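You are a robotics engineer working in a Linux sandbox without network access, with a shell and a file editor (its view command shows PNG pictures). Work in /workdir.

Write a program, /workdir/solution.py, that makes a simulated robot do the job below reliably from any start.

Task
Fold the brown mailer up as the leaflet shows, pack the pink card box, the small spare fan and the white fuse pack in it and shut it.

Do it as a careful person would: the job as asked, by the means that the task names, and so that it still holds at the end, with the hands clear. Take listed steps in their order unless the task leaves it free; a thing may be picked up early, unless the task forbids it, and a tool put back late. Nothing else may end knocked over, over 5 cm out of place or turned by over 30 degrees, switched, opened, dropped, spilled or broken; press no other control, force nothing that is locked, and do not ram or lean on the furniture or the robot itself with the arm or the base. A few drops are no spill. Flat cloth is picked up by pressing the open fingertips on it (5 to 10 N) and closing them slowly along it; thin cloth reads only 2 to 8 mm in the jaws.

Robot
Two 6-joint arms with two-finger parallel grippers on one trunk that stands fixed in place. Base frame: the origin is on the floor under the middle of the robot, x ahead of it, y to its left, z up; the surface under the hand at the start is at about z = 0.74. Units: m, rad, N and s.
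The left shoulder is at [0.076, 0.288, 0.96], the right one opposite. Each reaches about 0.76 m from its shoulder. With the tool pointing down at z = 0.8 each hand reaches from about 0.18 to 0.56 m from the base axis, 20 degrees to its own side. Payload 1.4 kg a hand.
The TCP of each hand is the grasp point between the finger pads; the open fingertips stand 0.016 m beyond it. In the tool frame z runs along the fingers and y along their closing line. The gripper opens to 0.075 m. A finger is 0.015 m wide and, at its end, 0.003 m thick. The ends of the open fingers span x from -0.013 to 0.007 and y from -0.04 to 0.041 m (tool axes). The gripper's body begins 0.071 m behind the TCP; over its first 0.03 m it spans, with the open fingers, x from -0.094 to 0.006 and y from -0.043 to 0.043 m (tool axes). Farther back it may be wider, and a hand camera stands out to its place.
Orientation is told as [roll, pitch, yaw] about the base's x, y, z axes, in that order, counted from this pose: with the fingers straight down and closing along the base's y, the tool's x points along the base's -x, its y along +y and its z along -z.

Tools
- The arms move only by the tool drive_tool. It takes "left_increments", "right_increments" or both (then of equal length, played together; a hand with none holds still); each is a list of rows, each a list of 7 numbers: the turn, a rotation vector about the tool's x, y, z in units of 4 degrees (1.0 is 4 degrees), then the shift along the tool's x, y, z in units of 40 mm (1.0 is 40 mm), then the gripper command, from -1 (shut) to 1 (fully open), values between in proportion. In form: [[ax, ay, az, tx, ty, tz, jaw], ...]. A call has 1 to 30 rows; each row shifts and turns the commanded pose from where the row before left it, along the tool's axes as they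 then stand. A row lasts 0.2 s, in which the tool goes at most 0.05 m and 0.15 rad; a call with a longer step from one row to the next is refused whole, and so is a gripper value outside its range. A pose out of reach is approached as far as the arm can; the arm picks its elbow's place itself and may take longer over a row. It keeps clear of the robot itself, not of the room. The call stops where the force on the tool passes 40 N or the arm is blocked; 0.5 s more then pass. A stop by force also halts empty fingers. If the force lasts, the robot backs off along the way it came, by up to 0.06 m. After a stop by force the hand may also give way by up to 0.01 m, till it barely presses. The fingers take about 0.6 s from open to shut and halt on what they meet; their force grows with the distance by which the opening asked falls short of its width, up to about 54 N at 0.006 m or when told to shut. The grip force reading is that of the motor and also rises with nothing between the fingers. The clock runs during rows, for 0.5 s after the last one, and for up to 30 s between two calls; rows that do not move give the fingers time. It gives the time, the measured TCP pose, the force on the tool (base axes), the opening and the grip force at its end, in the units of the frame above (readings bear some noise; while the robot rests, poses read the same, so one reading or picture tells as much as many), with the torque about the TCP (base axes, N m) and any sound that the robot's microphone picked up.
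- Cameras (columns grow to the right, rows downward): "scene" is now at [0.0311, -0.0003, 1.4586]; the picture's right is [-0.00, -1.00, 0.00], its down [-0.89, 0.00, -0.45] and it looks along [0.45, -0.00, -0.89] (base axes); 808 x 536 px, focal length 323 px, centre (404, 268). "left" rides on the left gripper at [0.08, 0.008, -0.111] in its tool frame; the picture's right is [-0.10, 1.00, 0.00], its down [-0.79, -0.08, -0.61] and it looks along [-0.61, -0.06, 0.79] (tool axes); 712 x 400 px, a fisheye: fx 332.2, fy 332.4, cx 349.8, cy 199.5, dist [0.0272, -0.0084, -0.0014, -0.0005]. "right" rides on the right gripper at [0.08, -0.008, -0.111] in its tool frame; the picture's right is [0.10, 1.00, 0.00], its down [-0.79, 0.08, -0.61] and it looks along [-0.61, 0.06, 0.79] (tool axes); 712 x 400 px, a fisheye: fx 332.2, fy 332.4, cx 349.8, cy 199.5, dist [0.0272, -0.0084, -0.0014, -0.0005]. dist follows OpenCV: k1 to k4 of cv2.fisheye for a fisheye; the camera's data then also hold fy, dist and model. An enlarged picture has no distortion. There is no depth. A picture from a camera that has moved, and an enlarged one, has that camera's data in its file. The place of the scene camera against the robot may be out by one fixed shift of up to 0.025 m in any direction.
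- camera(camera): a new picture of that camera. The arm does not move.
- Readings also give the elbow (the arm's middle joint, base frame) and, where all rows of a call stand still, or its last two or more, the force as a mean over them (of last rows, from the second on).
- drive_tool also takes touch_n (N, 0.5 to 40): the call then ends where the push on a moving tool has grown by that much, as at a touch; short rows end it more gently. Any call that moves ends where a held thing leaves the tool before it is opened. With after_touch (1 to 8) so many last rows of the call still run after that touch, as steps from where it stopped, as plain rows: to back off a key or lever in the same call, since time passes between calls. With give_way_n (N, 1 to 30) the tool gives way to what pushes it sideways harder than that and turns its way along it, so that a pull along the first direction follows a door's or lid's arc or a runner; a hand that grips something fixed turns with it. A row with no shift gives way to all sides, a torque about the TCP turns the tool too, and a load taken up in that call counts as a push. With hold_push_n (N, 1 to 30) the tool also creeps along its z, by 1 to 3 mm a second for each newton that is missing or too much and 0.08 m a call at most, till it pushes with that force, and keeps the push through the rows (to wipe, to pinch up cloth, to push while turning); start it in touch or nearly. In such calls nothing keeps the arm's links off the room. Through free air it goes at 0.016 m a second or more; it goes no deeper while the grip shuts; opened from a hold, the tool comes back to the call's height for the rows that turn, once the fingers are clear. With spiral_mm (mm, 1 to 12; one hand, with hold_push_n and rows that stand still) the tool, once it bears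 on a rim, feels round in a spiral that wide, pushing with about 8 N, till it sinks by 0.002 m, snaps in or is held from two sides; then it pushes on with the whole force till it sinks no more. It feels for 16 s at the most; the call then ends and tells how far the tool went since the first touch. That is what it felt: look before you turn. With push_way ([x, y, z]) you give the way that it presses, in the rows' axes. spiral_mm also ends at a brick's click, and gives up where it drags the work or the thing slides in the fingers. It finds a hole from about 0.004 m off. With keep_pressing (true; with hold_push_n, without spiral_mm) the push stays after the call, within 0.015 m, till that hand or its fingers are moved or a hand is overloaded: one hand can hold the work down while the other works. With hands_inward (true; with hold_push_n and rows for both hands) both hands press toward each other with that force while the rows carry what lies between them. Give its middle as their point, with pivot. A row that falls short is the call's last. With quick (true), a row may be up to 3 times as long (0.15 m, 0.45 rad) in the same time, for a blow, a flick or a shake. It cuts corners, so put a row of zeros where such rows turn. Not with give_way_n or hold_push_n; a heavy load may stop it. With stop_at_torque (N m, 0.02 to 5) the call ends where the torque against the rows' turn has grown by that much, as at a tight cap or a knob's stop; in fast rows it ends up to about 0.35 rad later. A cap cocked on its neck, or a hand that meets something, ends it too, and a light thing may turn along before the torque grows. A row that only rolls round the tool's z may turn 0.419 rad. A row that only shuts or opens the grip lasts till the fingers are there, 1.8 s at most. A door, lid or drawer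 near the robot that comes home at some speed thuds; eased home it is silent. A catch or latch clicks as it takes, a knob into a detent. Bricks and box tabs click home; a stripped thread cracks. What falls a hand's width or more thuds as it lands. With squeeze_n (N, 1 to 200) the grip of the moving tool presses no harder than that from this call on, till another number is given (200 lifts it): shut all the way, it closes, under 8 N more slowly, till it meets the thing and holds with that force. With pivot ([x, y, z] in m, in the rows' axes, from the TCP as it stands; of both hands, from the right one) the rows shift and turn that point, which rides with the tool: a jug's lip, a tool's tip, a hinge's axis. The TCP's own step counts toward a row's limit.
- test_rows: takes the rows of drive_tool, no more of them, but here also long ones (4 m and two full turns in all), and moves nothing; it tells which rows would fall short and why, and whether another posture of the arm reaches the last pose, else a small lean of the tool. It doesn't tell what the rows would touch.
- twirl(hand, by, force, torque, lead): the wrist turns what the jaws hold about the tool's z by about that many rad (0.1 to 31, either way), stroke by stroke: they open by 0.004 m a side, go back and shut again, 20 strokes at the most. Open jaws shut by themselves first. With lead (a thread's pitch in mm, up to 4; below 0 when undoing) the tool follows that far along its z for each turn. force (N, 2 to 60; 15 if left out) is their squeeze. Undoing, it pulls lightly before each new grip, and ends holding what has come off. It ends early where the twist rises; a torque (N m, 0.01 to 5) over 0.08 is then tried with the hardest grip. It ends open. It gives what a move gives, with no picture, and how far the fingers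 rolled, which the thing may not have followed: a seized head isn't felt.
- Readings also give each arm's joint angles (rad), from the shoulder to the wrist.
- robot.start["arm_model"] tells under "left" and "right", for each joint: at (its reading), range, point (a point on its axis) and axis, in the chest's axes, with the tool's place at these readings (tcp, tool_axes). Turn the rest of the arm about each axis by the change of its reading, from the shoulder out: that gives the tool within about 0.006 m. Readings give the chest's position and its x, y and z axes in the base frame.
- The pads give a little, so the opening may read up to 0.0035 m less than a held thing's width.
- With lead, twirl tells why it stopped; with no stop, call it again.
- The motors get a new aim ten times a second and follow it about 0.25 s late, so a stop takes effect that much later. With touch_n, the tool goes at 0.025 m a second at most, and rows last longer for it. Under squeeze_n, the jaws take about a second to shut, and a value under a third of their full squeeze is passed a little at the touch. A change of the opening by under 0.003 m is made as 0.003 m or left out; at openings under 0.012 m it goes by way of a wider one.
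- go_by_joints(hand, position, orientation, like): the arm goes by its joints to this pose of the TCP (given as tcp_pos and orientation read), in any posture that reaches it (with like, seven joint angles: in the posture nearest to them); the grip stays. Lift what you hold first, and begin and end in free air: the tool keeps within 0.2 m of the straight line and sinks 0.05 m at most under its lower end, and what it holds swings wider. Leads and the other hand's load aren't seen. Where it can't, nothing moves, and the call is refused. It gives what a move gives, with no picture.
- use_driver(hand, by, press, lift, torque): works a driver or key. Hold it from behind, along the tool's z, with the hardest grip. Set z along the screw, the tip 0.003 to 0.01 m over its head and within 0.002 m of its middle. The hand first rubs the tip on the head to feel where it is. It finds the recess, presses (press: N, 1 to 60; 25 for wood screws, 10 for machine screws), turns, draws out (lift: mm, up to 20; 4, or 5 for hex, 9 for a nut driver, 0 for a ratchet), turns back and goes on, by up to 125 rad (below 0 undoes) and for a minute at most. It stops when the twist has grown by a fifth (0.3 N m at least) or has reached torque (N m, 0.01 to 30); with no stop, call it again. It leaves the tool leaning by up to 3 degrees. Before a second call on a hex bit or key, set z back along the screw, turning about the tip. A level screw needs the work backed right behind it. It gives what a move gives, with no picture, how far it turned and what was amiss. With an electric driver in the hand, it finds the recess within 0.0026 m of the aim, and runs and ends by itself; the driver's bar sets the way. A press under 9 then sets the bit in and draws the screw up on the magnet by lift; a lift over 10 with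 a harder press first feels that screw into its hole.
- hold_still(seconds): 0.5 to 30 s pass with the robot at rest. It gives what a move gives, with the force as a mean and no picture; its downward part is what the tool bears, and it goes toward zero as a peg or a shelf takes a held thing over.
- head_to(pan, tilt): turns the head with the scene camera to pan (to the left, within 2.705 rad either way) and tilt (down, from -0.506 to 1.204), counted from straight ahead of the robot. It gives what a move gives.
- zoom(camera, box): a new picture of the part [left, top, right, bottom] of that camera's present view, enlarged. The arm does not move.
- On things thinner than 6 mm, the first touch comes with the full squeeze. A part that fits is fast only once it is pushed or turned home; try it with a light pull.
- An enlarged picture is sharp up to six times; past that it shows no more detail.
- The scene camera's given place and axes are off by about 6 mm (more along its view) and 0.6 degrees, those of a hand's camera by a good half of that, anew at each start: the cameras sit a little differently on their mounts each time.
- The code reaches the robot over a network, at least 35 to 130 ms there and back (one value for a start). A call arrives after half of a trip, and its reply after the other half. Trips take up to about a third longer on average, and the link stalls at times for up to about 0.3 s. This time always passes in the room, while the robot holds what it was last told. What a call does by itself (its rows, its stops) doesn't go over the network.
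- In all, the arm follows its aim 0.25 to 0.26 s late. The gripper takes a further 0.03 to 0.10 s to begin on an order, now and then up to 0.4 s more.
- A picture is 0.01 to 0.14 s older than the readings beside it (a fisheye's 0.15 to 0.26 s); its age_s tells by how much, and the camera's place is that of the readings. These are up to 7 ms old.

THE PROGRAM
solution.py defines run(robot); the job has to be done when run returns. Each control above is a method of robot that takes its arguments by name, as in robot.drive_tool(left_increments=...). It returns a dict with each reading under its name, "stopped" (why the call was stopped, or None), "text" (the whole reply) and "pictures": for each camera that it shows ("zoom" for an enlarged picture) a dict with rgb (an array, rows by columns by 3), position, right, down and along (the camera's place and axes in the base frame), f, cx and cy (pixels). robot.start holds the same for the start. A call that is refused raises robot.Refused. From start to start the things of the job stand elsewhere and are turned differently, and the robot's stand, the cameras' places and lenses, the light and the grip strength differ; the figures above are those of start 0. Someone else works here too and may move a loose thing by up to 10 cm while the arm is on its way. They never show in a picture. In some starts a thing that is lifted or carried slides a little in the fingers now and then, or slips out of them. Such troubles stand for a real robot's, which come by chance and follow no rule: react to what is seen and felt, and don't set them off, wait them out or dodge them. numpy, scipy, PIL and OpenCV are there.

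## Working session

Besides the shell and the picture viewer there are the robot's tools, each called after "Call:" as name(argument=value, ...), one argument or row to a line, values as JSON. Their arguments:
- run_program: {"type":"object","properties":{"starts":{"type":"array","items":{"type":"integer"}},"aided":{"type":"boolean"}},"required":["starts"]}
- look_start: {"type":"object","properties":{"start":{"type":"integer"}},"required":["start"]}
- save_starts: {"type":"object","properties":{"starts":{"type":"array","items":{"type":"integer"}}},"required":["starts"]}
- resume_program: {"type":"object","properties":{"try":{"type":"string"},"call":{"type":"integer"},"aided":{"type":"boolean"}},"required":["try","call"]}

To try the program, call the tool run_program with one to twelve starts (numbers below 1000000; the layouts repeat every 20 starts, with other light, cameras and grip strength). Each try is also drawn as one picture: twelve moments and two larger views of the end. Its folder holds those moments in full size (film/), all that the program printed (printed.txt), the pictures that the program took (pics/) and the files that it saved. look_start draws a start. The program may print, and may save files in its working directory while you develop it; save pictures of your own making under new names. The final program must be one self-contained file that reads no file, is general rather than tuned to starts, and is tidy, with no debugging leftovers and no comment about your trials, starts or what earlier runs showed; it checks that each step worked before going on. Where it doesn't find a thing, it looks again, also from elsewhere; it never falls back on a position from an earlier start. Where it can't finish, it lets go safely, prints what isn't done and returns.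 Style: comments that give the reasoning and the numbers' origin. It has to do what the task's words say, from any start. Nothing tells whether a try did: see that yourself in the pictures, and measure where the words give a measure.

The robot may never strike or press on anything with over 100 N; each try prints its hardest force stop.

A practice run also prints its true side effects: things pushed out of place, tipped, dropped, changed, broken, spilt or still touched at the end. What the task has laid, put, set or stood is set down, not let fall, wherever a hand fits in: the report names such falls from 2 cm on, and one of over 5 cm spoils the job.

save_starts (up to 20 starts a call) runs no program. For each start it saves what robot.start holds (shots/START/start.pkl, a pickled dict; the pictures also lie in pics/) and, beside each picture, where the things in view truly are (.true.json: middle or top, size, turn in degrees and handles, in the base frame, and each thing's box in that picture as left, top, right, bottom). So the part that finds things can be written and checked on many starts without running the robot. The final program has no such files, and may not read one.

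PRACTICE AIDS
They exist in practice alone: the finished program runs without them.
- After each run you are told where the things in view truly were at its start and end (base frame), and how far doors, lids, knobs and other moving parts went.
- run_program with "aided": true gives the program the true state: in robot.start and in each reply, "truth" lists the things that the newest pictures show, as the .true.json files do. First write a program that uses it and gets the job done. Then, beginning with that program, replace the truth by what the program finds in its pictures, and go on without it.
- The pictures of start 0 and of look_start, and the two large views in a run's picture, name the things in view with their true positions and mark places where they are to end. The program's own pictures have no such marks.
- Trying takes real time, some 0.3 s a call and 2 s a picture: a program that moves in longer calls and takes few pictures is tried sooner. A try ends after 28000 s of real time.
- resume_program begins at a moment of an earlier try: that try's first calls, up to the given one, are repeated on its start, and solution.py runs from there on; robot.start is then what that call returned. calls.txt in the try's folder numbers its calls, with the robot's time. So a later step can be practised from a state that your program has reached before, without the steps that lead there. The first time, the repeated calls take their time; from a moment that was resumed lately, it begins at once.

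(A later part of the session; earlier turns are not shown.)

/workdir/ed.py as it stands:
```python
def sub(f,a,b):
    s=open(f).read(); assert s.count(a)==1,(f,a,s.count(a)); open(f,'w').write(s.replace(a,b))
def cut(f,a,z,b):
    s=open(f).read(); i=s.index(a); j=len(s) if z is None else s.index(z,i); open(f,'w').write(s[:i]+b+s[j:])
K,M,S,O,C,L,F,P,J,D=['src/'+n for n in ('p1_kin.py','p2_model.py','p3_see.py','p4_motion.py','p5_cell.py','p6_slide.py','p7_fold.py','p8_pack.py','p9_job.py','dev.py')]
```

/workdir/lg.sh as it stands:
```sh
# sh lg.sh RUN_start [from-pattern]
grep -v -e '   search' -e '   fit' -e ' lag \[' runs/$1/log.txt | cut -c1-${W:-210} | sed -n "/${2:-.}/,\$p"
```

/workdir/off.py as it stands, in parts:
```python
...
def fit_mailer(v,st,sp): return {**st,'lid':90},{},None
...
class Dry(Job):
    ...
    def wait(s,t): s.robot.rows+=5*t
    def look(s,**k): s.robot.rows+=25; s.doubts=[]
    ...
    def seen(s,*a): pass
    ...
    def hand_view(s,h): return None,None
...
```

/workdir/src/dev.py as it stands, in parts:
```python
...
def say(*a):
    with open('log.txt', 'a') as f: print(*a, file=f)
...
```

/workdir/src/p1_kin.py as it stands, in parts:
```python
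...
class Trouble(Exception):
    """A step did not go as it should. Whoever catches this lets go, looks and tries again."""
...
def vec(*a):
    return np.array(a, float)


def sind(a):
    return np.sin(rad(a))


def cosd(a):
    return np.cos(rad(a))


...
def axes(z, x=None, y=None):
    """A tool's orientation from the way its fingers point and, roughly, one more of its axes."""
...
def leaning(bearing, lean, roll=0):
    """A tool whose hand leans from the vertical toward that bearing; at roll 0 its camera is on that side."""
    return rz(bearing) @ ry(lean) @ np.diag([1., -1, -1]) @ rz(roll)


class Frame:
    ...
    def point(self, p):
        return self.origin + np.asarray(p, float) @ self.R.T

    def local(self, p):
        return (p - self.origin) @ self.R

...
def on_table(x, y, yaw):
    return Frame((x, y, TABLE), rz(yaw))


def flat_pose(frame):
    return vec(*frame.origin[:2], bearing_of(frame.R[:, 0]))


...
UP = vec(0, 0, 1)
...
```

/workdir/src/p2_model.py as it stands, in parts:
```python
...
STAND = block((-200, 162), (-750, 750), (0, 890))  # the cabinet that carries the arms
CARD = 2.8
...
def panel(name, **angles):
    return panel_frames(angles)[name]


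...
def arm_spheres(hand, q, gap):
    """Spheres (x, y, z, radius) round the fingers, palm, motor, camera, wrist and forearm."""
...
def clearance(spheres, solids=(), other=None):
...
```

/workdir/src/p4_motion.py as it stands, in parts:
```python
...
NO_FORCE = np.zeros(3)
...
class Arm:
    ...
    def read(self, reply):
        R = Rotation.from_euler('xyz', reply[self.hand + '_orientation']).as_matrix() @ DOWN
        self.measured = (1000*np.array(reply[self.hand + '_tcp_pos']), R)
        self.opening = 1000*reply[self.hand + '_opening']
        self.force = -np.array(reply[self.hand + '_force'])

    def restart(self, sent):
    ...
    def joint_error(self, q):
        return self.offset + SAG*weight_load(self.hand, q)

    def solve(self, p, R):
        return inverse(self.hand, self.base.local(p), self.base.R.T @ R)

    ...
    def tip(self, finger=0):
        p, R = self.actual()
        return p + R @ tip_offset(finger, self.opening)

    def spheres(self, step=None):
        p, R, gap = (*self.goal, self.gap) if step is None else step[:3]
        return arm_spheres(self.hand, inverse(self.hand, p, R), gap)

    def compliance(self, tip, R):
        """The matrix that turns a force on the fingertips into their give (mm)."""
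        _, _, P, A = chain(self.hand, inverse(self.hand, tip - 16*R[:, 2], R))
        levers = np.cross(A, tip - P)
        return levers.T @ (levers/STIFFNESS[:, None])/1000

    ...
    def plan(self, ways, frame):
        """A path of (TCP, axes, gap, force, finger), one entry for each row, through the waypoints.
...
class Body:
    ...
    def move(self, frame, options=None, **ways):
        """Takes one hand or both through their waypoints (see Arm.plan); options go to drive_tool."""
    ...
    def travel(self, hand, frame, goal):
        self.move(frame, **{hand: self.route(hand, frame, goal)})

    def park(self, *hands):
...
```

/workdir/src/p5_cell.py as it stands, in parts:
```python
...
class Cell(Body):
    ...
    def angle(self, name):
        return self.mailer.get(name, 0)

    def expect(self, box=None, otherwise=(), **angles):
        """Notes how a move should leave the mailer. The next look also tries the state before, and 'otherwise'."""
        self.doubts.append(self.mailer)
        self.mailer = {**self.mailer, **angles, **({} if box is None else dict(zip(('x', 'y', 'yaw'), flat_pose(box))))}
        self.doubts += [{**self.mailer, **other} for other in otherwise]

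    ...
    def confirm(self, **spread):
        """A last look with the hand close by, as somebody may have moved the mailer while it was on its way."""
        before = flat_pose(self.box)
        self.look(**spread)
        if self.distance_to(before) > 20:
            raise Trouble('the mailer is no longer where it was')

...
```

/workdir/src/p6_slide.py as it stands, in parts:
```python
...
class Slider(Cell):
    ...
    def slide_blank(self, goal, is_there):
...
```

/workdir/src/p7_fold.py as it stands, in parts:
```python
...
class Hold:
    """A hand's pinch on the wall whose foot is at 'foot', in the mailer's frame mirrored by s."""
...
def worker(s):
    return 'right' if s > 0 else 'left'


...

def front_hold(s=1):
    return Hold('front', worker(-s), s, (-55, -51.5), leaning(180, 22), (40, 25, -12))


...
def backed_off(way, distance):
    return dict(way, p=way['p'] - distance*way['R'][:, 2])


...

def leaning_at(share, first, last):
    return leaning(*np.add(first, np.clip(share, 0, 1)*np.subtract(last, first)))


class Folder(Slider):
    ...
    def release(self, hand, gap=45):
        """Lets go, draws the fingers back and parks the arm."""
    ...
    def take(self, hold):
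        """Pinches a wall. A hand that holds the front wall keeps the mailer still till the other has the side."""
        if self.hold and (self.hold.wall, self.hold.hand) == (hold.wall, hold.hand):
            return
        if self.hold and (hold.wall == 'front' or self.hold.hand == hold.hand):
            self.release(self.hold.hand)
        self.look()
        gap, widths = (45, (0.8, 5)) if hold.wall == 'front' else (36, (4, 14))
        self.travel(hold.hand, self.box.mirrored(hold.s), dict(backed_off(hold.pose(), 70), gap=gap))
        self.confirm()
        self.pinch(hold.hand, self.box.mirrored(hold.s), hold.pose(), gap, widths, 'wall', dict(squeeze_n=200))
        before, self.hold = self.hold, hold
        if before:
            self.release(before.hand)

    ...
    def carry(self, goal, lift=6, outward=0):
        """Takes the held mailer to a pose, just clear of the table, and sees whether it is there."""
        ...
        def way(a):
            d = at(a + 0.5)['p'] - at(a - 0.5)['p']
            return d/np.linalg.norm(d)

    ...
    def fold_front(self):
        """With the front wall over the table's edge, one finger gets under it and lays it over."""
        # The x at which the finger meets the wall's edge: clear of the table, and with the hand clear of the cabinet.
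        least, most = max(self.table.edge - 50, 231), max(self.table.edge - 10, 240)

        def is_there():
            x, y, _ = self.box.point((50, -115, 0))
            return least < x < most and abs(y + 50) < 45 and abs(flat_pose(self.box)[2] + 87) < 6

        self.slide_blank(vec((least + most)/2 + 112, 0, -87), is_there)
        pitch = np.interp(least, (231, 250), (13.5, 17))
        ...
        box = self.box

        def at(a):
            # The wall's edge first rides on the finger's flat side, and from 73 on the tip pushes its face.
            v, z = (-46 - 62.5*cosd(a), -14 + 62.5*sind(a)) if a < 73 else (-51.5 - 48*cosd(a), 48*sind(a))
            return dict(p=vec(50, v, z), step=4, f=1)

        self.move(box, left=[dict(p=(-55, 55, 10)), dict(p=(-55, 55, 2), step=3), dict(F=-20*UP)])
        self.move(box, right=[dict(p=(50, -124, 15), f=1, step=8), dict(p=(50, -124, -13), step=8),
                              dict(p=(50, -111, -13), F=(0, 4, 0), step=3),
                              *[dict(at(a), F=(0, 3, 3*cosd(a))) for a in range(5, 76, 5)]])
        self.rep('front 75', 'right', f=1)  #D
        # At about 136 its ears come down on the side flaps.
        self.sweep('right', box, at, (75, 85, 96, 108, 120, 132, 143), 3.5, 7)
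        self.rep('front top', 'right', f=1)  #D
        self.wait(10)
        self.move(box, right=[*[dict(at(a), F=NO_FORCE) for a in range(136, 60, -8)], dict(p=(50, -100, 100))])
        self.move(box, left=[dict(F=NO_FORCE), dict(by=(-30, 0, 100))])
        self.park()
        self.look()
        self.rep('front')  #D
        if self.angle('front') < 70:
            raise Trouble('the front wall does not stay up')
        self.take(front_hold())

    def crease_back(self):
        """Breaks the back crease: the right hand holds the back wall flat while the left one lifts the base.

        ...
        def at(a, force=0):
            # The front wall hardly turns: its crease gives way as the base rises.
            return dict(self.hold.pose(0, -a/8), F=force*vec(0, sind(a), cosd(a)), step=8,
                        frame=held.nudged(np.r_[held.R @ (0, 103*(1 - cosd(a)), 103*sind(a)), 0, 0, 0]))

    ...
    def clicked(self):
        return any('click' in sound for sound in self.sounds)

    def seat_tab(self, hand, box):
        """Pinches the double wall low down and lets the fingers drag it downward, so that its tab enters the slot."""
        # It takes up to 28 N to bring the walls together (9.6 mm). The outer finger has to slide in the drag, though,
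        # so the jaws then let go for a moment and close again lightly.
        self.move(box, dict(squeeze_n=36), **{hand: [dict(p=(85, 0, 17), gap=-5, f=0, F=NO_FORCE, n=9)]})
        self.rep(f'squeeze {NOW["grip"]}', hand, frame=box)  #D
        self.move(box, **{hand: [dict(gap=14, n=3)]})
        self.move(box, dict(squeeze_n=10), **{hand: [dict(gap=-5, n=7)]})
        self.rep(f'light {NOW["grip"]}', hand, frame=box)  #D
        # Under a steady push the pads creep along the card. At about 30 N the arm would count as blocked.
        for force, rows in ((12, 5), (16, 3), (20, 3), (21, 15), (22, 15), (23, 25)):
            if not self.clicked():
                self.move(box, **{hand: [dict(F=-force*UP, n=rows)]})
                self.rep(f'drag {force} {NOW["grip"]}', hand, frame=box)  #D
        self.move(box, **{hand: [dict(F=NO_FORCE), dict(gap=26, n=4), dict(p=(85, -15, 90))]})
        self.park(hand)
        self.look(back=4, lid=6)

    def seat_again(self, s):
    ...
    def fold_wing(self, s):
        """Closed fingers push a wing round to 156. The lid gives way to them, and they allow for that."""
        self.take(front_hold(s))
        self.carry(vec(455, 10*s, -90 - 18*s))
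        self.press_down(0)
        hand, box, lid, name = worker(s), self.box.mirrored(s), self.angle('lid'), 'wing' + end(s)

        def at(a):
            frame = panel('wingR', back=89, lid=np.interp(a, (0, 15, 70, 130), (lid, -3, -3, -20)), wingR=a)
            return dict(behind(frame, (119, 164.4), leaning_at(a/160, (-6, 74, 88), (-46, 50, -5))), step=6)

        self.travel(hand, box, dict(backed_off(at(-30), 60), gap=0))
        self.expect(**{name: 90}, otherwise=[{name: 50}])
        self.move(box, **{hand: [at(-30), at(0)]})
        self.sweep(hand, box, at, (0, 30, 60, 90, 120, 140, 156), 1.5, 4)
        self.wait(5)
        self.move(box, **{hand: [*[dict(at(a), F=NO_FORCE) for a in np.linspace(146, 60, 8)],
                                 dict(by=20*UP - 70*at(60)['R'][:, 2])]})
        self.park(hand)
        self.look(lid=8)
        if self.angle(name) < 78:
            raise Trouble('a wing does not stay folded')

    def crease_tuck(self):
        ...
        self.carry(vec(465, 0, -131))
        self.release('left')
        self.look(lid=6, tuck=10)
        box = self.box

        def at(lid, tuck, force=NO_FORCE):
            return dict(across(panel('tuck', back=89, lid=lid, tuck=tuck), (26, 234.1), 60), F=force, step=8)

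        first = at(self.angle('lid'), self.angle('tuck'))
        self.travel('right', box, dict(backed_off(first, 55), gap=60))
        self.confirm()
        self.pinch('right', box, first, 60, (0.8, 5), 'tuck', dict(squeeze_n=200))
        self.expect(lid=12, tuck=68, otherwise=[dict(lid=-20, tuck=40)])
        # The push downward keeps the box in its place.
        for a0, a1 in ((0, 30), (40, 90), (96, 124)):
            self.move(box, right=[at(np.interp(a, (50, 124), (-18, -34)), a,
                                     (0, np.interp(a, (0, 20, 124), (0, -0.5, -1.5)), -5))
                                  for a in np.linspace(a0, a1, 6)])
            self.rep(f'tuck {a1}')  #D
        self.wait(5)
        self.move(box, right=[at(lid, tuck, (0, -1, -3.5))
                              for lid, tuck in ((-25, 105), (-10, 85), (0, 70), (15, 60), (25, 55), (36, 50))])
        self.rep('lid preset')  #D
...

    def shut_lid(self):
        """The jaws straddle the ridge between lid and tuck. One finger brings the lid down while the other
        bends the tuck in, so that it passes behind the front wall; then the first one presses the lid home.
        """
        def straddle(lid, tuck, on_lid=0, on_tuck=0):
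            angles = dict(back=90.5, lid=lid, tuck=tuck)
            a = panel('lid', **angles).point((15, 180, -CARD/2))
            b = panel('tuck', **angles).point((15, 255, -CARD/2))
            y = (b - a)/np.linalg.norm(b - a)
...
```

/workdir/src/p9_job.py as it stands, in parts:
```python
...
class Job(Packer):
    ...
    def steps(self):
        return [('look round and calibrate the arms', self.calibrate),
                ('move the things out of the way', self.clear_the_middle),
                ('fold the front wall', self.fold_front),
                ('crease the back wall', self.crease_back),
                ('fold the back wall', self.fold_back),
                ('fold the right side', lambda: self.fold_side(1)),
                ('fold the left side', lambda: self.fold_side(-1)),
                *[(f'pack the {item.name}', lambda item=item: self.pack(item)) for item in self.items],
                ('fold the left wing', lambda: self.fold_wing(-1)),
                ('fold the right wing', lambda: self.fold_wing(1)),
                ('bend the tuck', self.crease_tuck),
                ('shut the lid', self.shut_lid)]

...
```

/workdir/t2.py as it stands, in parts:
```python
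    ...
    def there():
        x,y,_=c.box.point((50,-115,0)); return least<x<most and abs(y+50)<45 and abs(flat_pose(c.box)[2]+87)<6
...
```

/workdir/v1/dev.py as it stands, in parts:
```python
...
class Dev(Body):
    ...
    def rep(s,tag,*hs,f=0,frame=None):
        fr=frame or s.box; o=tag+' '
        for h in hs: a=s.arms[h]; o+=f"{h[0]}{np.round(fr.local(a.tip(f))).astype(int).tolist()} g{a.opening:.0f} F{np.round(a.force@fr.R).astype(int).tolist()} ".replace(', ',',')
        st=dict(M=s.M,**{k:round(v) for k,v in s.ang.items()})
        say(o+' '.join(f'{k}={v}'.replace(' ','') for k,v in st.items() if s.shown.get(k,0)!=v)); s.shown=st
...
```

```bash
cd /workdir; for s in 8 11 0; do echo "--- $s"; sh lg.sh 078_start$s '== 2' | sed -n '1,/== 3/p' | grep -v -e 'end lags' | head -40; done
```

```text
--- 8
== 2 fold the front wall
   seen #48 wrong229 n395 x=380(-4.4~0.1) y=-38(-0.7~0.1) yaw=-81(+0.3~0.0)
318 slid 
   stroke [379.6 -37.7 -80.7] -> [347.5   0.  -87. ] [-133.2  -53.3] [ 73.  209.3] [0.6, 3.94, 0.41, 8.39]
   seen #49 wrong232 n348 x=380(-4.4~0.1) y=-38(-0.7~0.1) yaw=-81(+0.3~0.0)
   seen #50 wrong226 n341 x=375(-4.9~0.1) y=-36(-1.6~0.1) yaw=-80(-0.4~0.0)
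   seen #51 wrong230 n319 x=362(-4.7~0.1) y=-27(-0.8~0.1) yaw=-81(+0.1~0.0)
   seen #52 wrong99 n275 x=348(-4.6~0.1) y=-11(-1.1~0.1) yaw=-83(-0.1~0.0)
   seen #53 wrong99 n328 x=348(-4.6~0.1) y=-11(-0.7~0.1) yaw=-83(-0.0~0.0)
373 slid x=353 y=-10 yaw=-83
   stroke [348.4 -10.7 -83. ] -> [347.5   0.  -87. ] [-133.2  -53.3] [ 73.  209.3] [0.56, 2.24, 0.35, 8.33]
   seen #54 wrong101 n279 x=348(-4.7~0.1) y=-11(-0.7~0.1) yaw=-83(-0.0~0.0)
   seen #55 wrong98 n280 x=348(-4.8~0.1) y=-11(-0.6~0.1) yaw=-83(-0.0~0.0)
   seen #56 wrong100 n283 x=348(-4.7~0.1) y=-11(-0.6~0.1) yaw=-83(-0.0~0.0)
   seen #57 wrong98 n327 x=348(-4.2~0.1) y=-10(-1.5~0.1) yaw=-83(-0.1~0.0)
424 slid 
   seen #58 wrong35 n172 x=348(-4.2~0.1) y=-10(-1.4~0.1) yaw=-83(-0.1~0.0)
457 front 75 r[43,-38,54] g74.6 F[-2,3,1] 
458 sweep 85 f3.5 r[44,-26,56] g74.6 F[-1,2,-1] 
459 sweep 96 f0.7 r[51,-39,47] g74.6 F[-1,2,0] 
461 sweep 108 f0.0 r[51,-35,43] g74.6 F[-1,3,-1] 
462 sweep 120 f0.0 r[51,-26,40] g74.6 F[-1,4,0] 
463 sweep 132 f0.0 r[51,-17,35] g74.6 F[-2,2,-1] 
464 sweep 143 f0.0 r[52,-13,27] g74.6 F[-1,2,-1] 
464 front top r[52,-13,27] g74.6 F[-1,2,-1] 
   seen #59 wrong158 n328 x=348(-5.1~0.1) y=-11(-0.6~0.1) yaw=-83(-0.1~0.0) front=-0(-0.1~0.9)
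499 front 
499 TROUBLE the front wall does not stay up l[-471,-75,209] g75.0 F[0,-1,0] r[440,-185,210] g74.6 F[1,1,2] 
['attempt:1984', 'fold_front:1456']
   seen #60 wrong101 n328 x=348(-5.1~0.1) y=-11(-0.6~0.1) yaw=-83(-0.1~0.0)
499 slid 
   seen #61 wrong47 n169 x=348(-5.0~0.1) y=-11(-0.5~0.1) yaw=-83(-0.1~0.0)
532 front 75 r[45,-36,54] g74.6 F[0,3,-1] 
533 sweep 85 f3.5 r[43,-26,57] g74.6 F[-2,5,-1] 
534 sweep 96 f0.7 r[51,-39,47] g74.6 F[-2,3,0] 
536 sweep 108 f0.0 r[52,-35,44] g74.6 F[0,2,0] 
537 sweep 120 f0.0 r[52,-26,40] g74.6 F[-1,4,0] 
538 sweep 132 f0.0 r[52,-17,35] g74.6 F[-2,4,-1] 
539 sweep 143 f0.0 r[52,-12,28] g74.6 F[-1,2,-2] 
539 front top r[52,-12,28] g74.6 F[-1,2,-2] 
--- 11
== 2 fold the front wall
   seen #48 wrong212 n369 x=391(-6.3~0.1) y=-79(-2.6~0.1) yaw=-106(-0.1~0.0)
304 slid 
   stroke [ 390.7  -78.6 -106.1] -> [347.5  -0.  -87. ] [-133.2  -53.3] [ 73.  209.3] [0.46, 4.24, 0.3, 3.33]
   seen #49 wrong190 n338 x=391(-6.2~0.1) y=-79(-2.6~0.1) yaw=-106(-0.1~0.0)
   seen #50 wrong216 n329 x=383(-6.1~0.1) y=-62(-2.4~0.1) yaw=-100(-0.2~0.0)
   seen #51 wrong212 n331 x=373(-5.9~0.1) y=-48(-2.2~0.1) yaw=-97(-0.6~0.0)
   seen #52 wrong216 n327 x=366(-5.4~0.1) y=-35(-2.3~0.1) yaw=-93(-0.8~0.0)
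   seen #53 wrong220 n314 x=358(-5.1~0.1) y=-24(-2.6~0.1) yaw=-88(-0.3~0.0)
   seen #54 wrong159 n285 x=350(-5.3~0.1) y=-10(-2.2~0.1) yaw=-83(-0.4~0.0)
   seen #55 wrong123 n323 x=349(-5.3~0.1) y=-10(-1.7~0.1) yaw=-83(-0.4~0.0)
362 slid x=354 y=-8 yaw=-83
   stroke [348.7  -9.7 -83.4] -> [347.5  -0.  -87. ] [-133.2  -53.3] [ 73.  209.3] [0.55, 2.27, 0.35, 8.31]
   seen #56 wrong128 n278 x=349(-5.4~0.1) y=-10(-1.6~0.1) yaw=-83(-0.4~0.0)
   seen #57 wrong123 n279 x=349(-5.3~0.1) y=-10(-1.7~0.1) yaw=-83(-0.4~0.0)
   seen #58 wrong106 n281 x=347(-5.6~0.1) y=-9(-2.3~0.1) yaw=-84(-0.5~0.0)
   seen #59 wrong105 n325 x=347(-5.5~0.1) y=-9(-2.2~0.1) yaw=-83(-0.4~0.0)
412 slid 
   seen #60 wrong33 n193 x=347(-5.6~0.1) y=-9(-2.0~0.1) yaw=-83(-0.5~0.0)
443 front 75 r[41,-39,54] g75.0 F[-1,3,-1] 
444 sweep 85 f3.5 r[41,-28,55] g75.0 F[-1,3,0] 
445 sweep 96 f0.9 r[47,-40,48] g75.0 F[-1,2,0] 
446 sweep 108 f0.2 r[48,-37,43] g75.0 F[-2,3,0] 
448 sweep 120 f0.1 r[48,-28,39] g75.0 F[0,2,-2] 
449 sweep 132 f0.0 r[48,-19,33] g75.0 F[-1,3,-1] 
450 sweep 143 f0.0 r[49,-14,26] g75.0 F[-2,4,-2] 
450 front top r[49,-14,26] g75.0 F[-2,4,-2] 
   seen #61 wrong159 n323 x=348(-5.3~0.1) y=-9(-2.2~0.1) yaw=-83(-0.4~0.0) front=0(+0.2~1.0)
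484 front 
484 TROUBLE the front wall does not stay up l[-419,-83,211] g75.0 F[0,-1,1] r[441,-184,210] g75.0 F[1,1,2] 
['attempt:1984', 'fold_front:1456']
   seen #62 wrong100 n318 x=348(-5.4~0.1) y=-9(-2.2~0.1) yaw=-83(-0.4~0.0)
484 slid 
   seen #63 wrong47 n191 x=348(-5.4~0.1) y=-9(-2.1~0.1) yaw=-83(-0.4~0.0)
516 front 75 r[42,-40,54] g75.0 F[-1,3,0] 
517 sweep 85 f3.5 r[41,-29,56] g75.0 F[-1,2,0] 
518 sweep 96 f0.9 r[49,-42,47] g75.0 F[-1,4,-1] 
520 sweep 108 f0.4 r[49,-36,44] g75.0 F[-1,1,0] 
521 sweep 120 f0.2 r[48,-28,40] g75.0 F[-1,3,0] 
522 sweep 132 f0.0 r[48,-20,34] g75.0 F[-2,3,-1] 
--- 0
== 2 fold the front wall
   seen #50 wrong0 n291 x=323(+0.4~0.1) y=-15(+1.4~0.1) yaw=-93(+0.6~0.0)
336 slid 
   stroke [323.4 -14.6 -93.4] -> [347.8   0.  -87. ] [-195.   -47.4] [101 119] [0.27, 2.05, 0.38, 2.05]
   seen #51 wrong168 n241 x=323(+0.4~0.1) y=-15(+1.4~0.1) yaw=-93(+0.6~0.0)
   seen #52 wrong30 n240 x=329(+0.3~0.1) y=-15(+1.7~0.1) yaw=-91(+0.7~0.0)
   seen #53 wrong41 n243 x=335(+0.2~0.1) y=-15(+1.9~0.1) yaw=-89(+0.2~0.0)
   seen #54 wrong38 n245 x=344(-0.0~0.1) y=-12(+2.0~0.1) yaw=-85(+0.3~0.0)
   seen #55 wrong0 n302 x=344(+0.1~0.1) y=-12(+2.0~0.1) yaw=-85(+0.4~0.0)
387 slid x=344 y=-14 yaw=-85
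   seen #56 wrong16 n191 x=344(+0.2~0.1) y=-12(+2.1~0.1) yaw=-85(+0.4~0.0)
419 front 75 r[51,-70,46] g75.0 F[-1,6,-1] front=69
420 sweep 85 f3.5 r[50,-59,47] g75.0 F[-2,8,-1] front=80
421 sweep 96 f3.8 r[50,-49,48] g75.0 F[-1,6,-2] front=93
422 sweep 108 f4.1 r[50,-35,45] g75.0 F[-1,6,0] front=112
423 sweep 120 f3.7 r[50,-26,41] g75.0 F[-1,6,-2] front=123
424 sweep 132 f3.4 r[50,-20,35] g75.0 F[-1,6,-3] front=134
425 sweep 143 f3.6 r[50,-18,33] g75.0 F[-1,6,-7] feL=-5 front=138 feR=-5
425 front top r[50,-18,33] g75.0 F[-1,6,-7] 
   seen #57 wrong0 n355 x=345(+0.4~0.1) y=-13(+1.5~0.1) yaw=-84(+0.1~0.0) front=78(-3.8~7.4)
460 front feL=-1 front=82 feR=-1
   seen #58 wrong0 n354 x=345(+0.5~0.1) y=-13(+1.4~0.1) yaw=-84(+0.1~0.0)
   seen #59 wrong0 n273 x=345(+0.5~0.1) y=-13(+1.5~0.1) yaw=-84(+0.1~0.0)
474 pinched wall l[-59,-54,26] g2.1 F[2,1,0] yaw=-83 front=90
MARK s3 474.5
== 3 crease the back wall
```

```bash
cd /workdir; sh lg.sh 078_start1 '== 2' | head -90
```

```text
== 2 fold the front wall
   seen #46 wrong102 n311 x=556(+3.7~0.1) y=-90(-2.3~0.1) yaw=70(+0.4~0.0)
262 slid 
   stroke [555.7 -90.3  70.4] -> [502.2 -55.9  10.4] [ 73.  209.3] [-133.2  -53.3] [0.2, 2.06, 0.3, 3.09]
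   seen #47 wrong114 n233 x=556(+3.7~0.1) y=-90(-2.2~0.1) yaw=70(+0.4~0.0)
   seen #48 wrong98 n237 x=549(+3.3~0.1) y=-87(-2.8~0.1) yaw=68(-0.3~0.0)
   seen #49 wrong88 n253 x=539(+2.9~0.1) y=-85(-2.5~0.1) yaw=60(-0.2~0.0)
   seen #50 wrong92 n251 x=530(+3.6~0.1) y=-86(-2.1~0.1) yaw=51(-0.0~0.0)
   seen #51 wrong86 n246 x=524(+3.3~0.1) y=-82(-2.4~0.1) yaw=43(-0.5~0.0)
   seen #52 wrong87 n220 x=518(+3.5~0.1) y=-78(-2.5~0.1) yaw=35(-0.1~0.0)
   seen #53 wrong90 n205 x=509(+3.3~0.1) y=-72(-2.5~0.1) yaw=27(+0.3~0.0)
   seen #54 wrong86 n220 x=504(+2.8~0.2) y=-63(-2.4~0.1) yaw=18(-0.0~0.0)
   seen #55 wrong90 n252 x=496(+2.8~0.2) y=-56(-1.4~0.1) yaw=11(-0.2~0.0)
      end lags [-6.9  1.3  3. ] [ 0.6 -0.5  1.6] off by 7 9 9
   seen #56 wrong86 n296 x=496(+3.1~0.1) y=-56(-1.7~0.1) yaw=11(-0.4~0.0)
328 slid x=493 y=-54 yaw=11
   stroke [496.1 -55.7  10.6] -> [458.  -29.9  -7.4] [ 73.  209.3] [ -60 -115] [0.22, 2.31, 0.17, 3.11]
   seen #57 wrong85 n291 x=496(+3.1~0.1) y=-56(-1.7~0.1) yaw=11(-0.4~0.0)
   seen #58 wrong31 n300 x=492(+3.4~0.1) y=-49(-1.8~0.1) yaw=9(-0.4~0.0)
   seen #59 wrong0 n284 x=483(+3.5~0.1) y=-44(-1.5~0.1) yaw=6(-0.4~0.0)
   seen #60 wrong19 n254 x=474(+3.4~0.2) y=-39(-2.1~0.1) yaw=2(-0.6~0.0)
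   seen #61 wrong16 n224 x=466(+3.5~0.2) y=-33(-1.5~0.1) yaw=-4(-0.1~0.0)
      end lags [-3.2 -0.7  2.8] [0.4 4.3 1.1] off by 11 5 5
   seen #62 wrong98 n267 x=466(+3.5~0.2) y=-33(-1.7~0.1) yaw=-4(-0.1~0.0)
397 slid x=462 y=-31 yaw=-4
   stroke [465.5 -32.7  -4.1] -> [475.1 -53.   -4.1] [ 73.  209.3] [-73.  209.3] [0.23, 2.3, 0.45, 8.43]
   seen #63 wrong0 n186 x=466(+3.5~0.2) y=-32(-1.5~0.1) yaw=-4(-0.1~0.0)
   seen #64 wrong0 n185 x=466(+2.9~0.2) y=-33(-2.1~0.1) yaw=-4(-0.0~0.0)
   seen #65 wrong0 n193 x=475(+2.6~0.2) y=-44(-1.6~0.1) yaw=-3(+0.2~0.0)
      end lags [-3.4  3.1  0.7] [ 3.4 -8.6  0.6] off by 10 3 3
   TIGHT hands,stand,leaflet [  9. 107.  74.]
   seen #66 wrong96 n296 x=476(+3.3~0.1) y=-44(-1.5~0.1) yaw=-2(-0.4~0.0)
476 slid x=473 y=-43 yaw=-2
   stroke [476.3 -44.5  -2.4] -> [494.7 -20.3 -32.4] [-73.  209.3] [ -60 -115] [0.38, 1.81, 0.36, 1.77]
   seen #67 wrong8 n279 x=476(+3.3~0.1) y=-45(-1.6~0.1) yaw=-2(-0.4~0.0)
   seen #68 wrong0 n250 x=484(+2.9~0.1) y=-42(-1.5~0.1) yaw=-9(-0.3~0.0)
   seen #69 wrong0 n220 x=490(+2.9~0.1) y=-38(-2.5~0.1) yaw=-14(-0.1~0.0)
   seen #70 wrong0 n195 x=496(+3.0~0.2) y=-36(-2.3~0.1) yaw=-19(+0.0~0.0)
   seen #71 wrong0 n190 x=502(+3.7~0.2) y=-31(-2.1~0.1) yaw=-25(+0.3~0.0)
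   seen #72 wrong0 n169 x=507(+3.5~0.2) y=-33(-1.9~0.1) yaw=-28(-0.3~0.0)
      end lags [-0.   1.2  3.2] [-4.3  0.2 -1.4] off by 20 6 6
   seen #73 wrong99 n331 x=507(+3.6~0.1) y=-33(-2.0~0.1) yaw=-28(-0.4~0.0)
542 slid x=503 y=-31 yaw=-28
   stroke [506.6 -33.  -28.4] -> [491.9 -78.1 -28.4] [ 35.  270.5] [-133.2   53.3] [0.24, 7.3, 0.22, 5.97]
   seen #74 wrong0 n165 x=507(+3.7~0.1) y=-33(-1.9~0.1) yaw=-28(-0.4~0.0)
   seen #75 wrong0 n157 x=509(+3.2~0.2) y=-43(-1.3~0.1) yaw=-28(+0.0~0.0)
   seen #76 wrong0 n156 x=507(+3.1~0.2) y=-62(-1.9~0.1) yaw=-27(+0.3~0.0)
   seen #77 wrong0 n170 x=506(+3.2~0.2) y=-75(-2.2~0.1) yaw=-25(-0.1~0.0)
      end lags [-1.3  2.2  1. ] [-0.8 -1.   0.6] off by 16 4 4
   seen #78 wrong99 n361 x=506(+3.0~0.1) y=-75(-2.4~0.1) yaw=-25(-0.1~0.0)
621 slid y=-73 yaw=-25
   stroke [506.  -75.4 -25.1] -> [533.4 -51.2 -43.1] [-101  119] [ -60 -115] [0.59, 1.79, 0.42, 1.73]
   seen #79 wrong0 n224 x=506(+3.1~0.1) y=-75(-2.3~0.1) yaw=-25(-0.0~0.0)
   seen #80 wrong0 n196 x=510(+3.2~0.1) y=-64(-2.5~0.1) yaw=-27(-0.2~0.0)
   seen #81 wrong0 n183 x=514(+3.5~0.1) y=-59(-2.7~0.1) yaw=-29(-0.4~0.0)
   seen #82 wrong0 n172 x=521(+3.5~0.2) y=-51(-2.6~0.1) yaw=-32(-0.5~0.0)
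   seen #83 wrong6 n183 x=529(+3.1~0.2) y=-39(-2.4~0.1) yaw=-36(-0.6~0.0)
      end lags [-2.1  0.4  1. ] [-0.3 -1.   1.8] off by 21 5 5
   seen #84 wrong132 n313 x=529(+3.1~0.1) y=-39(-2.4~0.1) yaw=-36(+0.4~0.0)
694 slid x=526 y=-37 yaw=-36
694 TROUBLE there is no way to slide the blank l[-550,228,211] g0.0 F[-1,-3,0] r[-5,-531,212] g0.0 F[-4,0,-1] 
['attempt:1984', 'fold_front:1427', 'slide_blank:1252', 'next_stroke:1213']
   seen #85 wrong133 n314 x=529(+3.1~0.1) y=-39(-2.5~0.1) yaw=-36(+0.4~0.0)
694 slid 
   stroke [529.1 -39.5 -35.6] -> [517.1 -81.6 -35.6] [-73.  209.3] [-133.2  -53.3] [0.21, 4.13, 0.2, 4.33]
   seen #86 wrong0 n221 x=529(+3.2~0.1) y=-39(-2.4~0.1) yaw=-36(+0.4~0.0)
   seen #87 wrong0 n205 x=526(+3.0~0.1) y=-62(-1.8~0.1) yaw=-36(-0.3~0.0)
   seen #88 wrong0 n207 x=522(+3.2~0.1) y=-84(-2.4~0.1) yaw=-35(-0.2~0.0)
      end lags [ 1.4 -0.3  2.8] [ 1.9 -1.1  1. ] off by 6 3 3
   seen #89 wrong129 n315 x=522(+3.9~0.1) y=-87(-2.6~0.1) yaw=-35(-0.1~0.0)
788 slid x=518 y=-84
   stroke [521.9 -86.6 -35.1] -> [537.1 -77.2 -35.1] [-73.  209.3] [  60 -115] [0.05, 3.0, 0.14, 2.04]
   seen #90 wrong107 n294 x=522(+3.8~0.1) y=-87(-2.6~0.1) yaw=-35(-0.1~0.0)
   seen #91 wrong98 n275 x=533(+3.0~0.1) y=-83(-2.7~0.1) yaw=-34(-0.4~0.0)
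   seen #92 wrong104 n273 x=537(+3.8~0.1) y=-80(-2.2~0.1) yaw=-34(-0.4~0.0)
      end lags [-2.2 -4.5  3.9] [-2.1  2.1  2.4] off by 3 3 3
   seen #93 wrong106 n314 x=537(+3.6~0.1) y=-81(-2.8~0.1) yaw=-34(+0.0~0.0)
864 slid x=533 y=-78 yaw=-34
   stroke [536.6 -80.8 -34. ] -> [555.1 -71.7 -34. ] [-133.2   53.3] [ -60 -115] [0.27, 2.8, 0.35, 2.45]
   seen #94 wrong22 n175 x=537(+3.7~0.1) y=-81(-2.6~0.1) yaw=-34(+0.1~0.0)
   seen #95 wrong86 n137 x=540(+3.5~0.1) y=-84(-2.1~0.1) yaw=-33(+0.2~0.0)
   seen #96 wrong111 n142 x=549(+3.0~0.1) y=-79(-2.5~0.1) yaw=-32(-0.1~0.0)
      end lags [-2.4 -4.5  3.1] [4.6 3.4 1.9] off by 10 3 3
   seen #97 wrong99 n321 x=549(+4.0~0.1) y=-78(-2.4~0.1) yaw=-32(-0.2~0.0)
933 slid x=545 y=-76 yaw=-32
   stroke [549.  -78.4 -32.2] -> [555.2 -67.5 -32.2] [-133.2   53.3] [ -60 -115] [0.2, 4.0, 0.35, 2.3]
   seen #98 wrong10 n168 x=549(+4.0~0.1) y=-78(-2.3~0.1) yaw=-32(-0.2~0.0)
   seen #99 wrong32 n144 x=551(+3.9~0.1) y=-79(-2.6~0.1) yaw=-32(+0.2~0.0)
   seen #100 wrong0 n143 x=552(+4.0~0.1) y=-75(-1.9~0.1) yaw=-32(-0.1~0.0)
      end lags [-3.5 -3.6  2.8] [3.1 1.1 1.9] off by 8 3 3
```

```bash
cd /workdir; cp -r src old/src_078; cat > e_.py <<'E'
from ed import *
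# 1 front wall
cut(F,"        # The x at which the finger meets the wall's edge: clear","        self.confirm()\n        self.expect(front=85",'''        arm = self.arms['right']

        def finger(v, z, pitch):
            return dict(p=vec(50, v, z), R=axes((-0.4, sind(pitch), -cosd(pitch)), x=(1, 0, 0)), f=1, gap=75, step=5)

        def has_room(x):
            return all(arm.cabinet_room(arm.plan([dict(way, n=1)], on_table(x + 112, 0, -87))[-1]) > 6 for way in dive)

        def is_there():
            x, y, _ = self.box.point((50, -115, 0))
            return least < x < most and abs(y + 50) < 45 and abs(flat_pose(self.box)[2] + 87) < 6

        # The wall has to overhang by 10 to 50 mm; before a near table the cabinet leaves the hand less room than that.
        dive, most = [finger(-122, -5, 10), finger(-115, -13, 13.5), finger(-111, -13, 15)], self.table.edge - 10
        least = next(filter(has_room, np.arange(most - 40, most - 8)), most - 8)
        say('   window', least, most)  #D
        self.slide_blank(vec((least + most)/2 + 112, 0, -87), is_there)
        self.travel('left', self.box, dict(p=(-55, 55, 50), R=axes((0.95, 0, -1), y=(0, 1, 0)), gap=75))
        self.travel('right', self.box, finger(-118, 40, 10))
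''')
sub(F,'''        self.move(box, right=[dict(p=(50, -124, 15), f=1, step=8), dict(p=(50, -124, -13), step=8),
                              dict(p=(50, -111, -13), F=(0, 4, 0), step=3),
''','''        self.move(box, right=[dict(finger(-122, 15, 10), step=8), *dive[:-1], dict(dive[-1], F=(0, 4, 0)),
''')
sub(O,'''    def compliance(self, tip, R):''','''    def cabinet_room(self, step):
        """The robot judges by its commands, which are off by the arm's errors, and keeps 5 mm away by itself."""
        q = self.solve(*step[:2])
        commanded = arm_spheres(self.hand, q - self.joint_error(q), step[2])
        return min(clearance(self.spheres(step), [STAND]), clearance(commanded, [STAND]) - 5)

    def compliance(self, tip, R):''')
# 3 front pinch
sub(F,'''def front_hold(s=1):
    return Hold('front', worker(-s), s, (-55, -51.5), leaning(180, 22), (40, 25, -12))
''','''def front_hold(s=1, u=-55):
    return Hold('front', worker(-s), s, (u, -51.5), leaning(180, 22), (40, 25, -12))


def tray_hold(s=1):
    """Once the side walls stand, the hand has to keep farther from the corner."""
    return front_hold(s, -46)
''')
sub(F,"        self.take(front_hold(s))\n        self.carry(vec(455, 10*s","        self.take(tray_hold(s))\n        self.carry(vec(455, 10*s")
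sub(P,"self.take(front_hold())","self.take(tray_hold())")
# 4 tuck
sub(F,'''        self.take(front_hold())
        self.carry(vec(465, 0, -131))
        self.release('left')
''','''        self.take(tray_hold(-1))
        self.carry(vec(462, 0, -136))
        self.release('right')
''')
sub(F,'''        first = at(self.angle('lid'), self.angle('tuck'))
        self.travel('right', box, dict(backed_off(first, 55), gap=60))
''','''        # The wrist cannot follow a lid that leans far back; the closing jaws then straighten the tuck.
        lid, tuck = self.angle('lid'), self.angle('tuck')
        first = dict(at(lid, tuck), R=at(max(lid + tuck, -10), 0)['R'])
        self.travel('right', box, dict(backed_off(first, 48), gap=60))
''')
sub(F,"((0, 30), (40, 90), (96, 124))","((8, 33), (40, 90), (96, 124))")
sub(J,'''                ('fold the left wing', lambda: self.fold_wing(-1)),
                ('fold the right wing', lambda: self.fold_wing(1)),
''','''                ('fold the right wing', lambda: self.fold_wing(1)),
                ('fold the left wing', lambda: self.fold_wing(-1)),
''')
# 5 tab
sub(O,"        self.force = -np.array(reply[self.hand + '_force'])\n","        self.grip = reply[self.hand + '_gripper_force']\n        self.force = -np.array(reply[self.hand + '_force'])  #D\n")
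cut(F,"        # It takes up to 28 N to bring","        self.move(box, **{hand: [dict(F=NO_FORCE), dict(gap=26, n=4)",'''        # It takes up to 28 N to bring the walls together (9.6 mm).
        self.move(box, dict(squeeze_n=36), **{hand: [dict(p=(85, 0, 17), gap=-5, f=0, F=NO_FORCE, n=9)]})
        self.rep(f'squeeze {NOW["grip"]}', hand, frame=box)  #D
        loosened = 0
        # Under a steady push the pads creep along the card. At about 30 N the arm would count as blocked.
        for force, rows in ((12, 5), (16, 3), (20, 3), (21, 15), (22, 15), (23, 25)):
            # The outer finger slides only in a light grip, and a grip eases only when the jaws let go for a moment.
            while not self.clicked() and (not loosened or loosened < 4 and self.arms[hand].grip > 18):
                loosened += 1
                self.move(box, **{hand: [dict(F=NO_FORCE), dict(gap=14, n=3)]})
                self.move(box, dict(squeeze_n=10), **{hand: [dict(gap=-5, n=7)]})
                self.rep(f'light {NOW["grip"]}', hand, frame=box)  #D
            if not self.clicked():
                self.move(box, **{hand: [dict(F=-force*UP, n=rows)]})
                self.rep(f'drag {force} {NOW["grip"]}', hand, frame=box)  #D
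''')
# 6 lid
cut(F,"    def shut_lid(self):",None,'''    def lower_lid(self):
        """The jaws straddle the ridge between lid and tuck. One finger brings the lid down to 68 while the other
        bends the tuck in, so that it passes behind the front wall.
        """
        def straddle(lid, tuck, on_lid=0, on_tuck=0):
            angles = dict(back=90.5, lid=lid, tuck=tuck)
            a = panel('lid', **angles).point((15, 180, -CARD/2))
            b = panel('tuck', **angles).point((15, 255, -CARD/2))
            y = (b - a)/np.linalg.norm(b - a)
            inward = np.cross((1, 0, 0), y)
            return dict(p=b + 1.5*y - 6.3*sind(32)*inward, R=lid_tool(y), f=1, gap=np.linalg.norm(b - a) - 1, step=6,
                        F=-on_lid*vec(0, cosd(lid), sind(lid)) - on_tuck*vec(0, cosd(lid + tuck), sind(lid + tuck)))

        lid, tuck = self.angle('lid'), self.angle('tuck')
        first = dict(straddle(lid, tuck), R=straddle(max(lid, 10), tuck)['R'])
        first['gap'] += 4
        self.travel('right', self.box, dict(first, p=first['p'] + 36*vec(0, cosd(lid + 36), sind(lid + 36))))
        self.confirm()
        box, offset = self.box, np.zeros(3)
        self.move(box, right=[first])
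        # Lid, tuck and the forces on them, which just make their creases give. Each stage makes up for the last's lag.
        for stage in ([(min(lid + 8, 28), tuck, 0.6, 0.2), (28, tuck, 1.2, 0.3), (38, tuck + 3, 1.3, 0.3)],
                      [(39, 85, 0.8, 1), (40, 95, 0.9, 1.4)], [(41, 106, 1.1, 1.8), (42, 116, 1.4, 2.1)],
                      [(47, 116, 1.5, 2), (52, 116, 1.5, 2)], [(56, 116, 1.5, 2), (60, 116, 1.5, 2)],
                      [(64, 115, 1.5, 2), (68, 113, 1.5, 1.8)]):
            # After a try that failed, the lid starts lower and needs no force to stay there.
            ways = [straddle(max(to, lid), bent, on_lid*(to > lid), on_tuck) for to, bent, on_lid, on_tuck in stage]
            self.move(box, right=[dict(way, p=way['p'] + offset) for way in ways])
            offset = np.clip(offset + 0.8*(ways[-1]['p'] - box.local(self.arms['right'].tip(1))), -10, 10)
            self.rep(f'lid {np.array(stage[-1][:2])} {np.round(offset)}')  #D

    def shut_lid(self):
        """Once the tuck is behind the front wall, one finger presses the lid home; the tuck's spring keeps it there."""
        def press(lid, line, gap, force):
            return dict(p=panel('lid', back=90.5, lid=lid).point((15, 182, -CARD/2 - 3)) - 4*UP, f=-1, gap=gap, step=5,
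                        R=lid_tool(vec(0, -sind(line), cosd(line))), F=-force*vec(0, cosd(lid), sind(lid)))

        self.look()
        if self.angle('lid') < 66:
            self.lower_lid()
            self.move(self.box, right=[press(71, 116, 42, 2), press(77, 102, 52, 2.5)])
        else:
            self.travel('right', self.box, press(50, 92, 58, 0))
        self.move(self.box, right=[press(83, 92, 58, 2.5), press(88, 85, 58, 3), press(91, 85, 58, 6)])
        self.rep('pressed', 'right', f=-1)  #D
        # Had the tuck come down outside the front wall, the lid would spring back to 53.
        self.expect(lid=90, tuck=90, otherwise=[dict(lid=53, tuck=70)])
        self.wait(10)
        self.move(self.box, right=[dict(F=NO_FORCE), dict(by=(20, 0, 70), step=10)])
        self.park()
        self.look()
        if self.angle('lid') > 66:
            # From above, a lid that is a little ajar looks shut; from the side its edge stands out against the table.
            # The fit starts from an open lid, and on a shut one it ends at about 86.
            self.travel('right', self.box, dict(p=(60, 0, 150), R=leaning(0, 20), gap=75))
            state, sure, found = fit_mailer(self.hand_view('right')[0], {**self.mailer, 'lid': min(self.angle('lid'), 78)},
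                                            dict(x=5, y=5, yaw=2, lid=15))
            self.seen(0, state, sure, found)  #D
            self.mailer['lid'] = state['lid']
            self.park()
        if self.angle('lid') < 80:
            raise Trouble('the lid does not stay shut')


''')
sub(F,'''def leaning_at(share''','''def lid_tool(y):
    """Jaws that close along y, a direction across the lid's creases, with the hand 32 to the right."""
    return axes(cosd(32)*np.cross((1, 0, 0), y) - (sind(32), 0, 0), y=y)


def leaning_at(share''')
E
python3 e_.py; grep -n "seen #" runs/078_start{2,4,5,6,9,10}/log.txt | grep 'wrong0 .*lid=' | awk -F: '{a[$1]=$0} END{for(k in a)print a[k]}'; for s in 2 4 5 6 9 10; do tail -n 4 runs/078_start$s/log.txt | cut -c1-200; done
```

```text
runs/078_start2/log.txt:292:   seen #126 wrong0 n68 x=450(-8.6~0.3) y=10(-1.4~0.4) yaw=-131(-1.0~0.2) lid=86(-5.4~0.5)
runs/078_start9/log.txt:271:   seen #125 wrong0 n72 x=457(-17.5~0.3) y=10(-2.0~0.3) yaw=-130(-0.2~0.2) lid=86(-5.9~0.5)
runs/078_start10/log.txt:279:   seen #122 wrong0 n70 x=453(+3.5~0.3) y=14(+1.6~0.3) yaw=-132(-0.2~0.2) lid=86(-5.7~0.5)
runs/078_start6/log.txt:280:   seen #125 wrong0 n68 x=451(+0.2~0.3) y=13(-1.7~0.3) yaw=-130(+0.6~0.2) lid=87(-4.8~0.8)
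runs/078_start5/log.txt:343:   seen #148 wrong0 n75 x=463(-15.2~0.3) y=4(-0.1~0.3) yaw=-131(-0.8~0.2) lid=86(-5.7~0.5)
runs/078_start4/log.txt:289:   seen #134 wrong0 n69 x=451(-5.7~0.3) y=14(+5.5~0.3) yaw=-130(-0.1~0.2) lid=86(-5.3~0.6)
1512 pressed r[18,-15,62] g57.9 F[0,-1,-7] lid=91 tuck=88
   seen #125 wrong0 n103 x=452(-7.1~0.1) y=9(-1.9~0.1) yaw=-132(-1.6~0.1) lid=90(-1.5~10.0) tuck=90(+1.9~10.0)
   seen #126 wrong0 n68 x=450(-8.6~0.3) y=10(-1.4~0.4) yaw=-131(-1.0~0.2) lid=86(-5.4~0.5)
MARK s14 1553.8
1425 pressed r[16,-15,63] g58.4 F[-2,0,-9] front=89 lid=92 tuck=88
   seen #133 wrong0 n113 x=454(-2.7~0.1) y=10(+2.5~0.1) yaw=-130(-0.3~0.1) lid=90(-1.5~10.0) tuck=90(+1.9~10.0)
   seen #134 wrong0 n69 x=451(-5.7~0.3) y=14(+5.5~0.3) yaw=-130(-0.1~0.2) lid=86(-5.3~0.6)
MARK s14 1466.7
1588 pressed r[18,-18,62] g58.1 F[-2,0,-8] tuck=88 lid=92
   seen #147 wrong0 n117 x=464(-13.6~0.1) y=4(+0.3~0.1) yaw=-131(-0.7~0.1) lid=90(-1.5~10.0) tuck=90(+1.9~10.0)
   seen #148 wrong0 n75 x=463(-15.2~0.3) y=4(-0.1~0.3) yaw=-131(-0.8~0.2) lid=86(-5.7~0.5)
MARK s14 1630.7
1431 pressed r[15,-6,64] g58.3 F[0,0,-8] lid=91 tuck=88
   seen #124 wrong0 n117 x=455(+4.0~0.1) y=10(-5.1~0.1) yaw=-131(+0.3~0.1) lid=90(-1.4~10.0) tuck=90(+1.9~10.0)
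   seen #125 wrong0 n68 x=451(+0.2~0.3) y=13(-1.7~0.3) yaw=-130(+0.6~0.2) lid=87(-4.8~0.8)
MARK s14 1473.1
1407 pressed r[17,-12,62] g58.1 F[0,0,-7] lid=91 tuck=88
   seen #124 wrong0 n108 x=461(-14.1~0.1) y=10(-2.4~0.1) yaw=-130(-0.1~0.1) lid=90(-1.5~10.0) tuck=90(+1.9~10.0)
   seen #125 wrong0 n72 x=457(-17.5~0.3) y=10(-2.0~0.3) yaw=-130(-0.2~0.2) lid=86(-5.9~0.5)
MARK s14 1449.5
1436 pressed r[17,-14,63] g57.8 F[2,0,-11] lid=92 tuck=88
   seen #121 wrong0 n117 x=456(+5.8~0.1) y=12(-0.3~0.1) yaw=-132(-0.1~0.1) lid=90(-1.5~10.0) tuck=90(+1.9~10.0)
   seen #122 wrong0 n70 x=453(+3.5~0.3) y=14(+1.6~0.3) yaw=-132(-0.2~0.2) lid=86(-5.7~0.5)
MARK s14 1477.8
```

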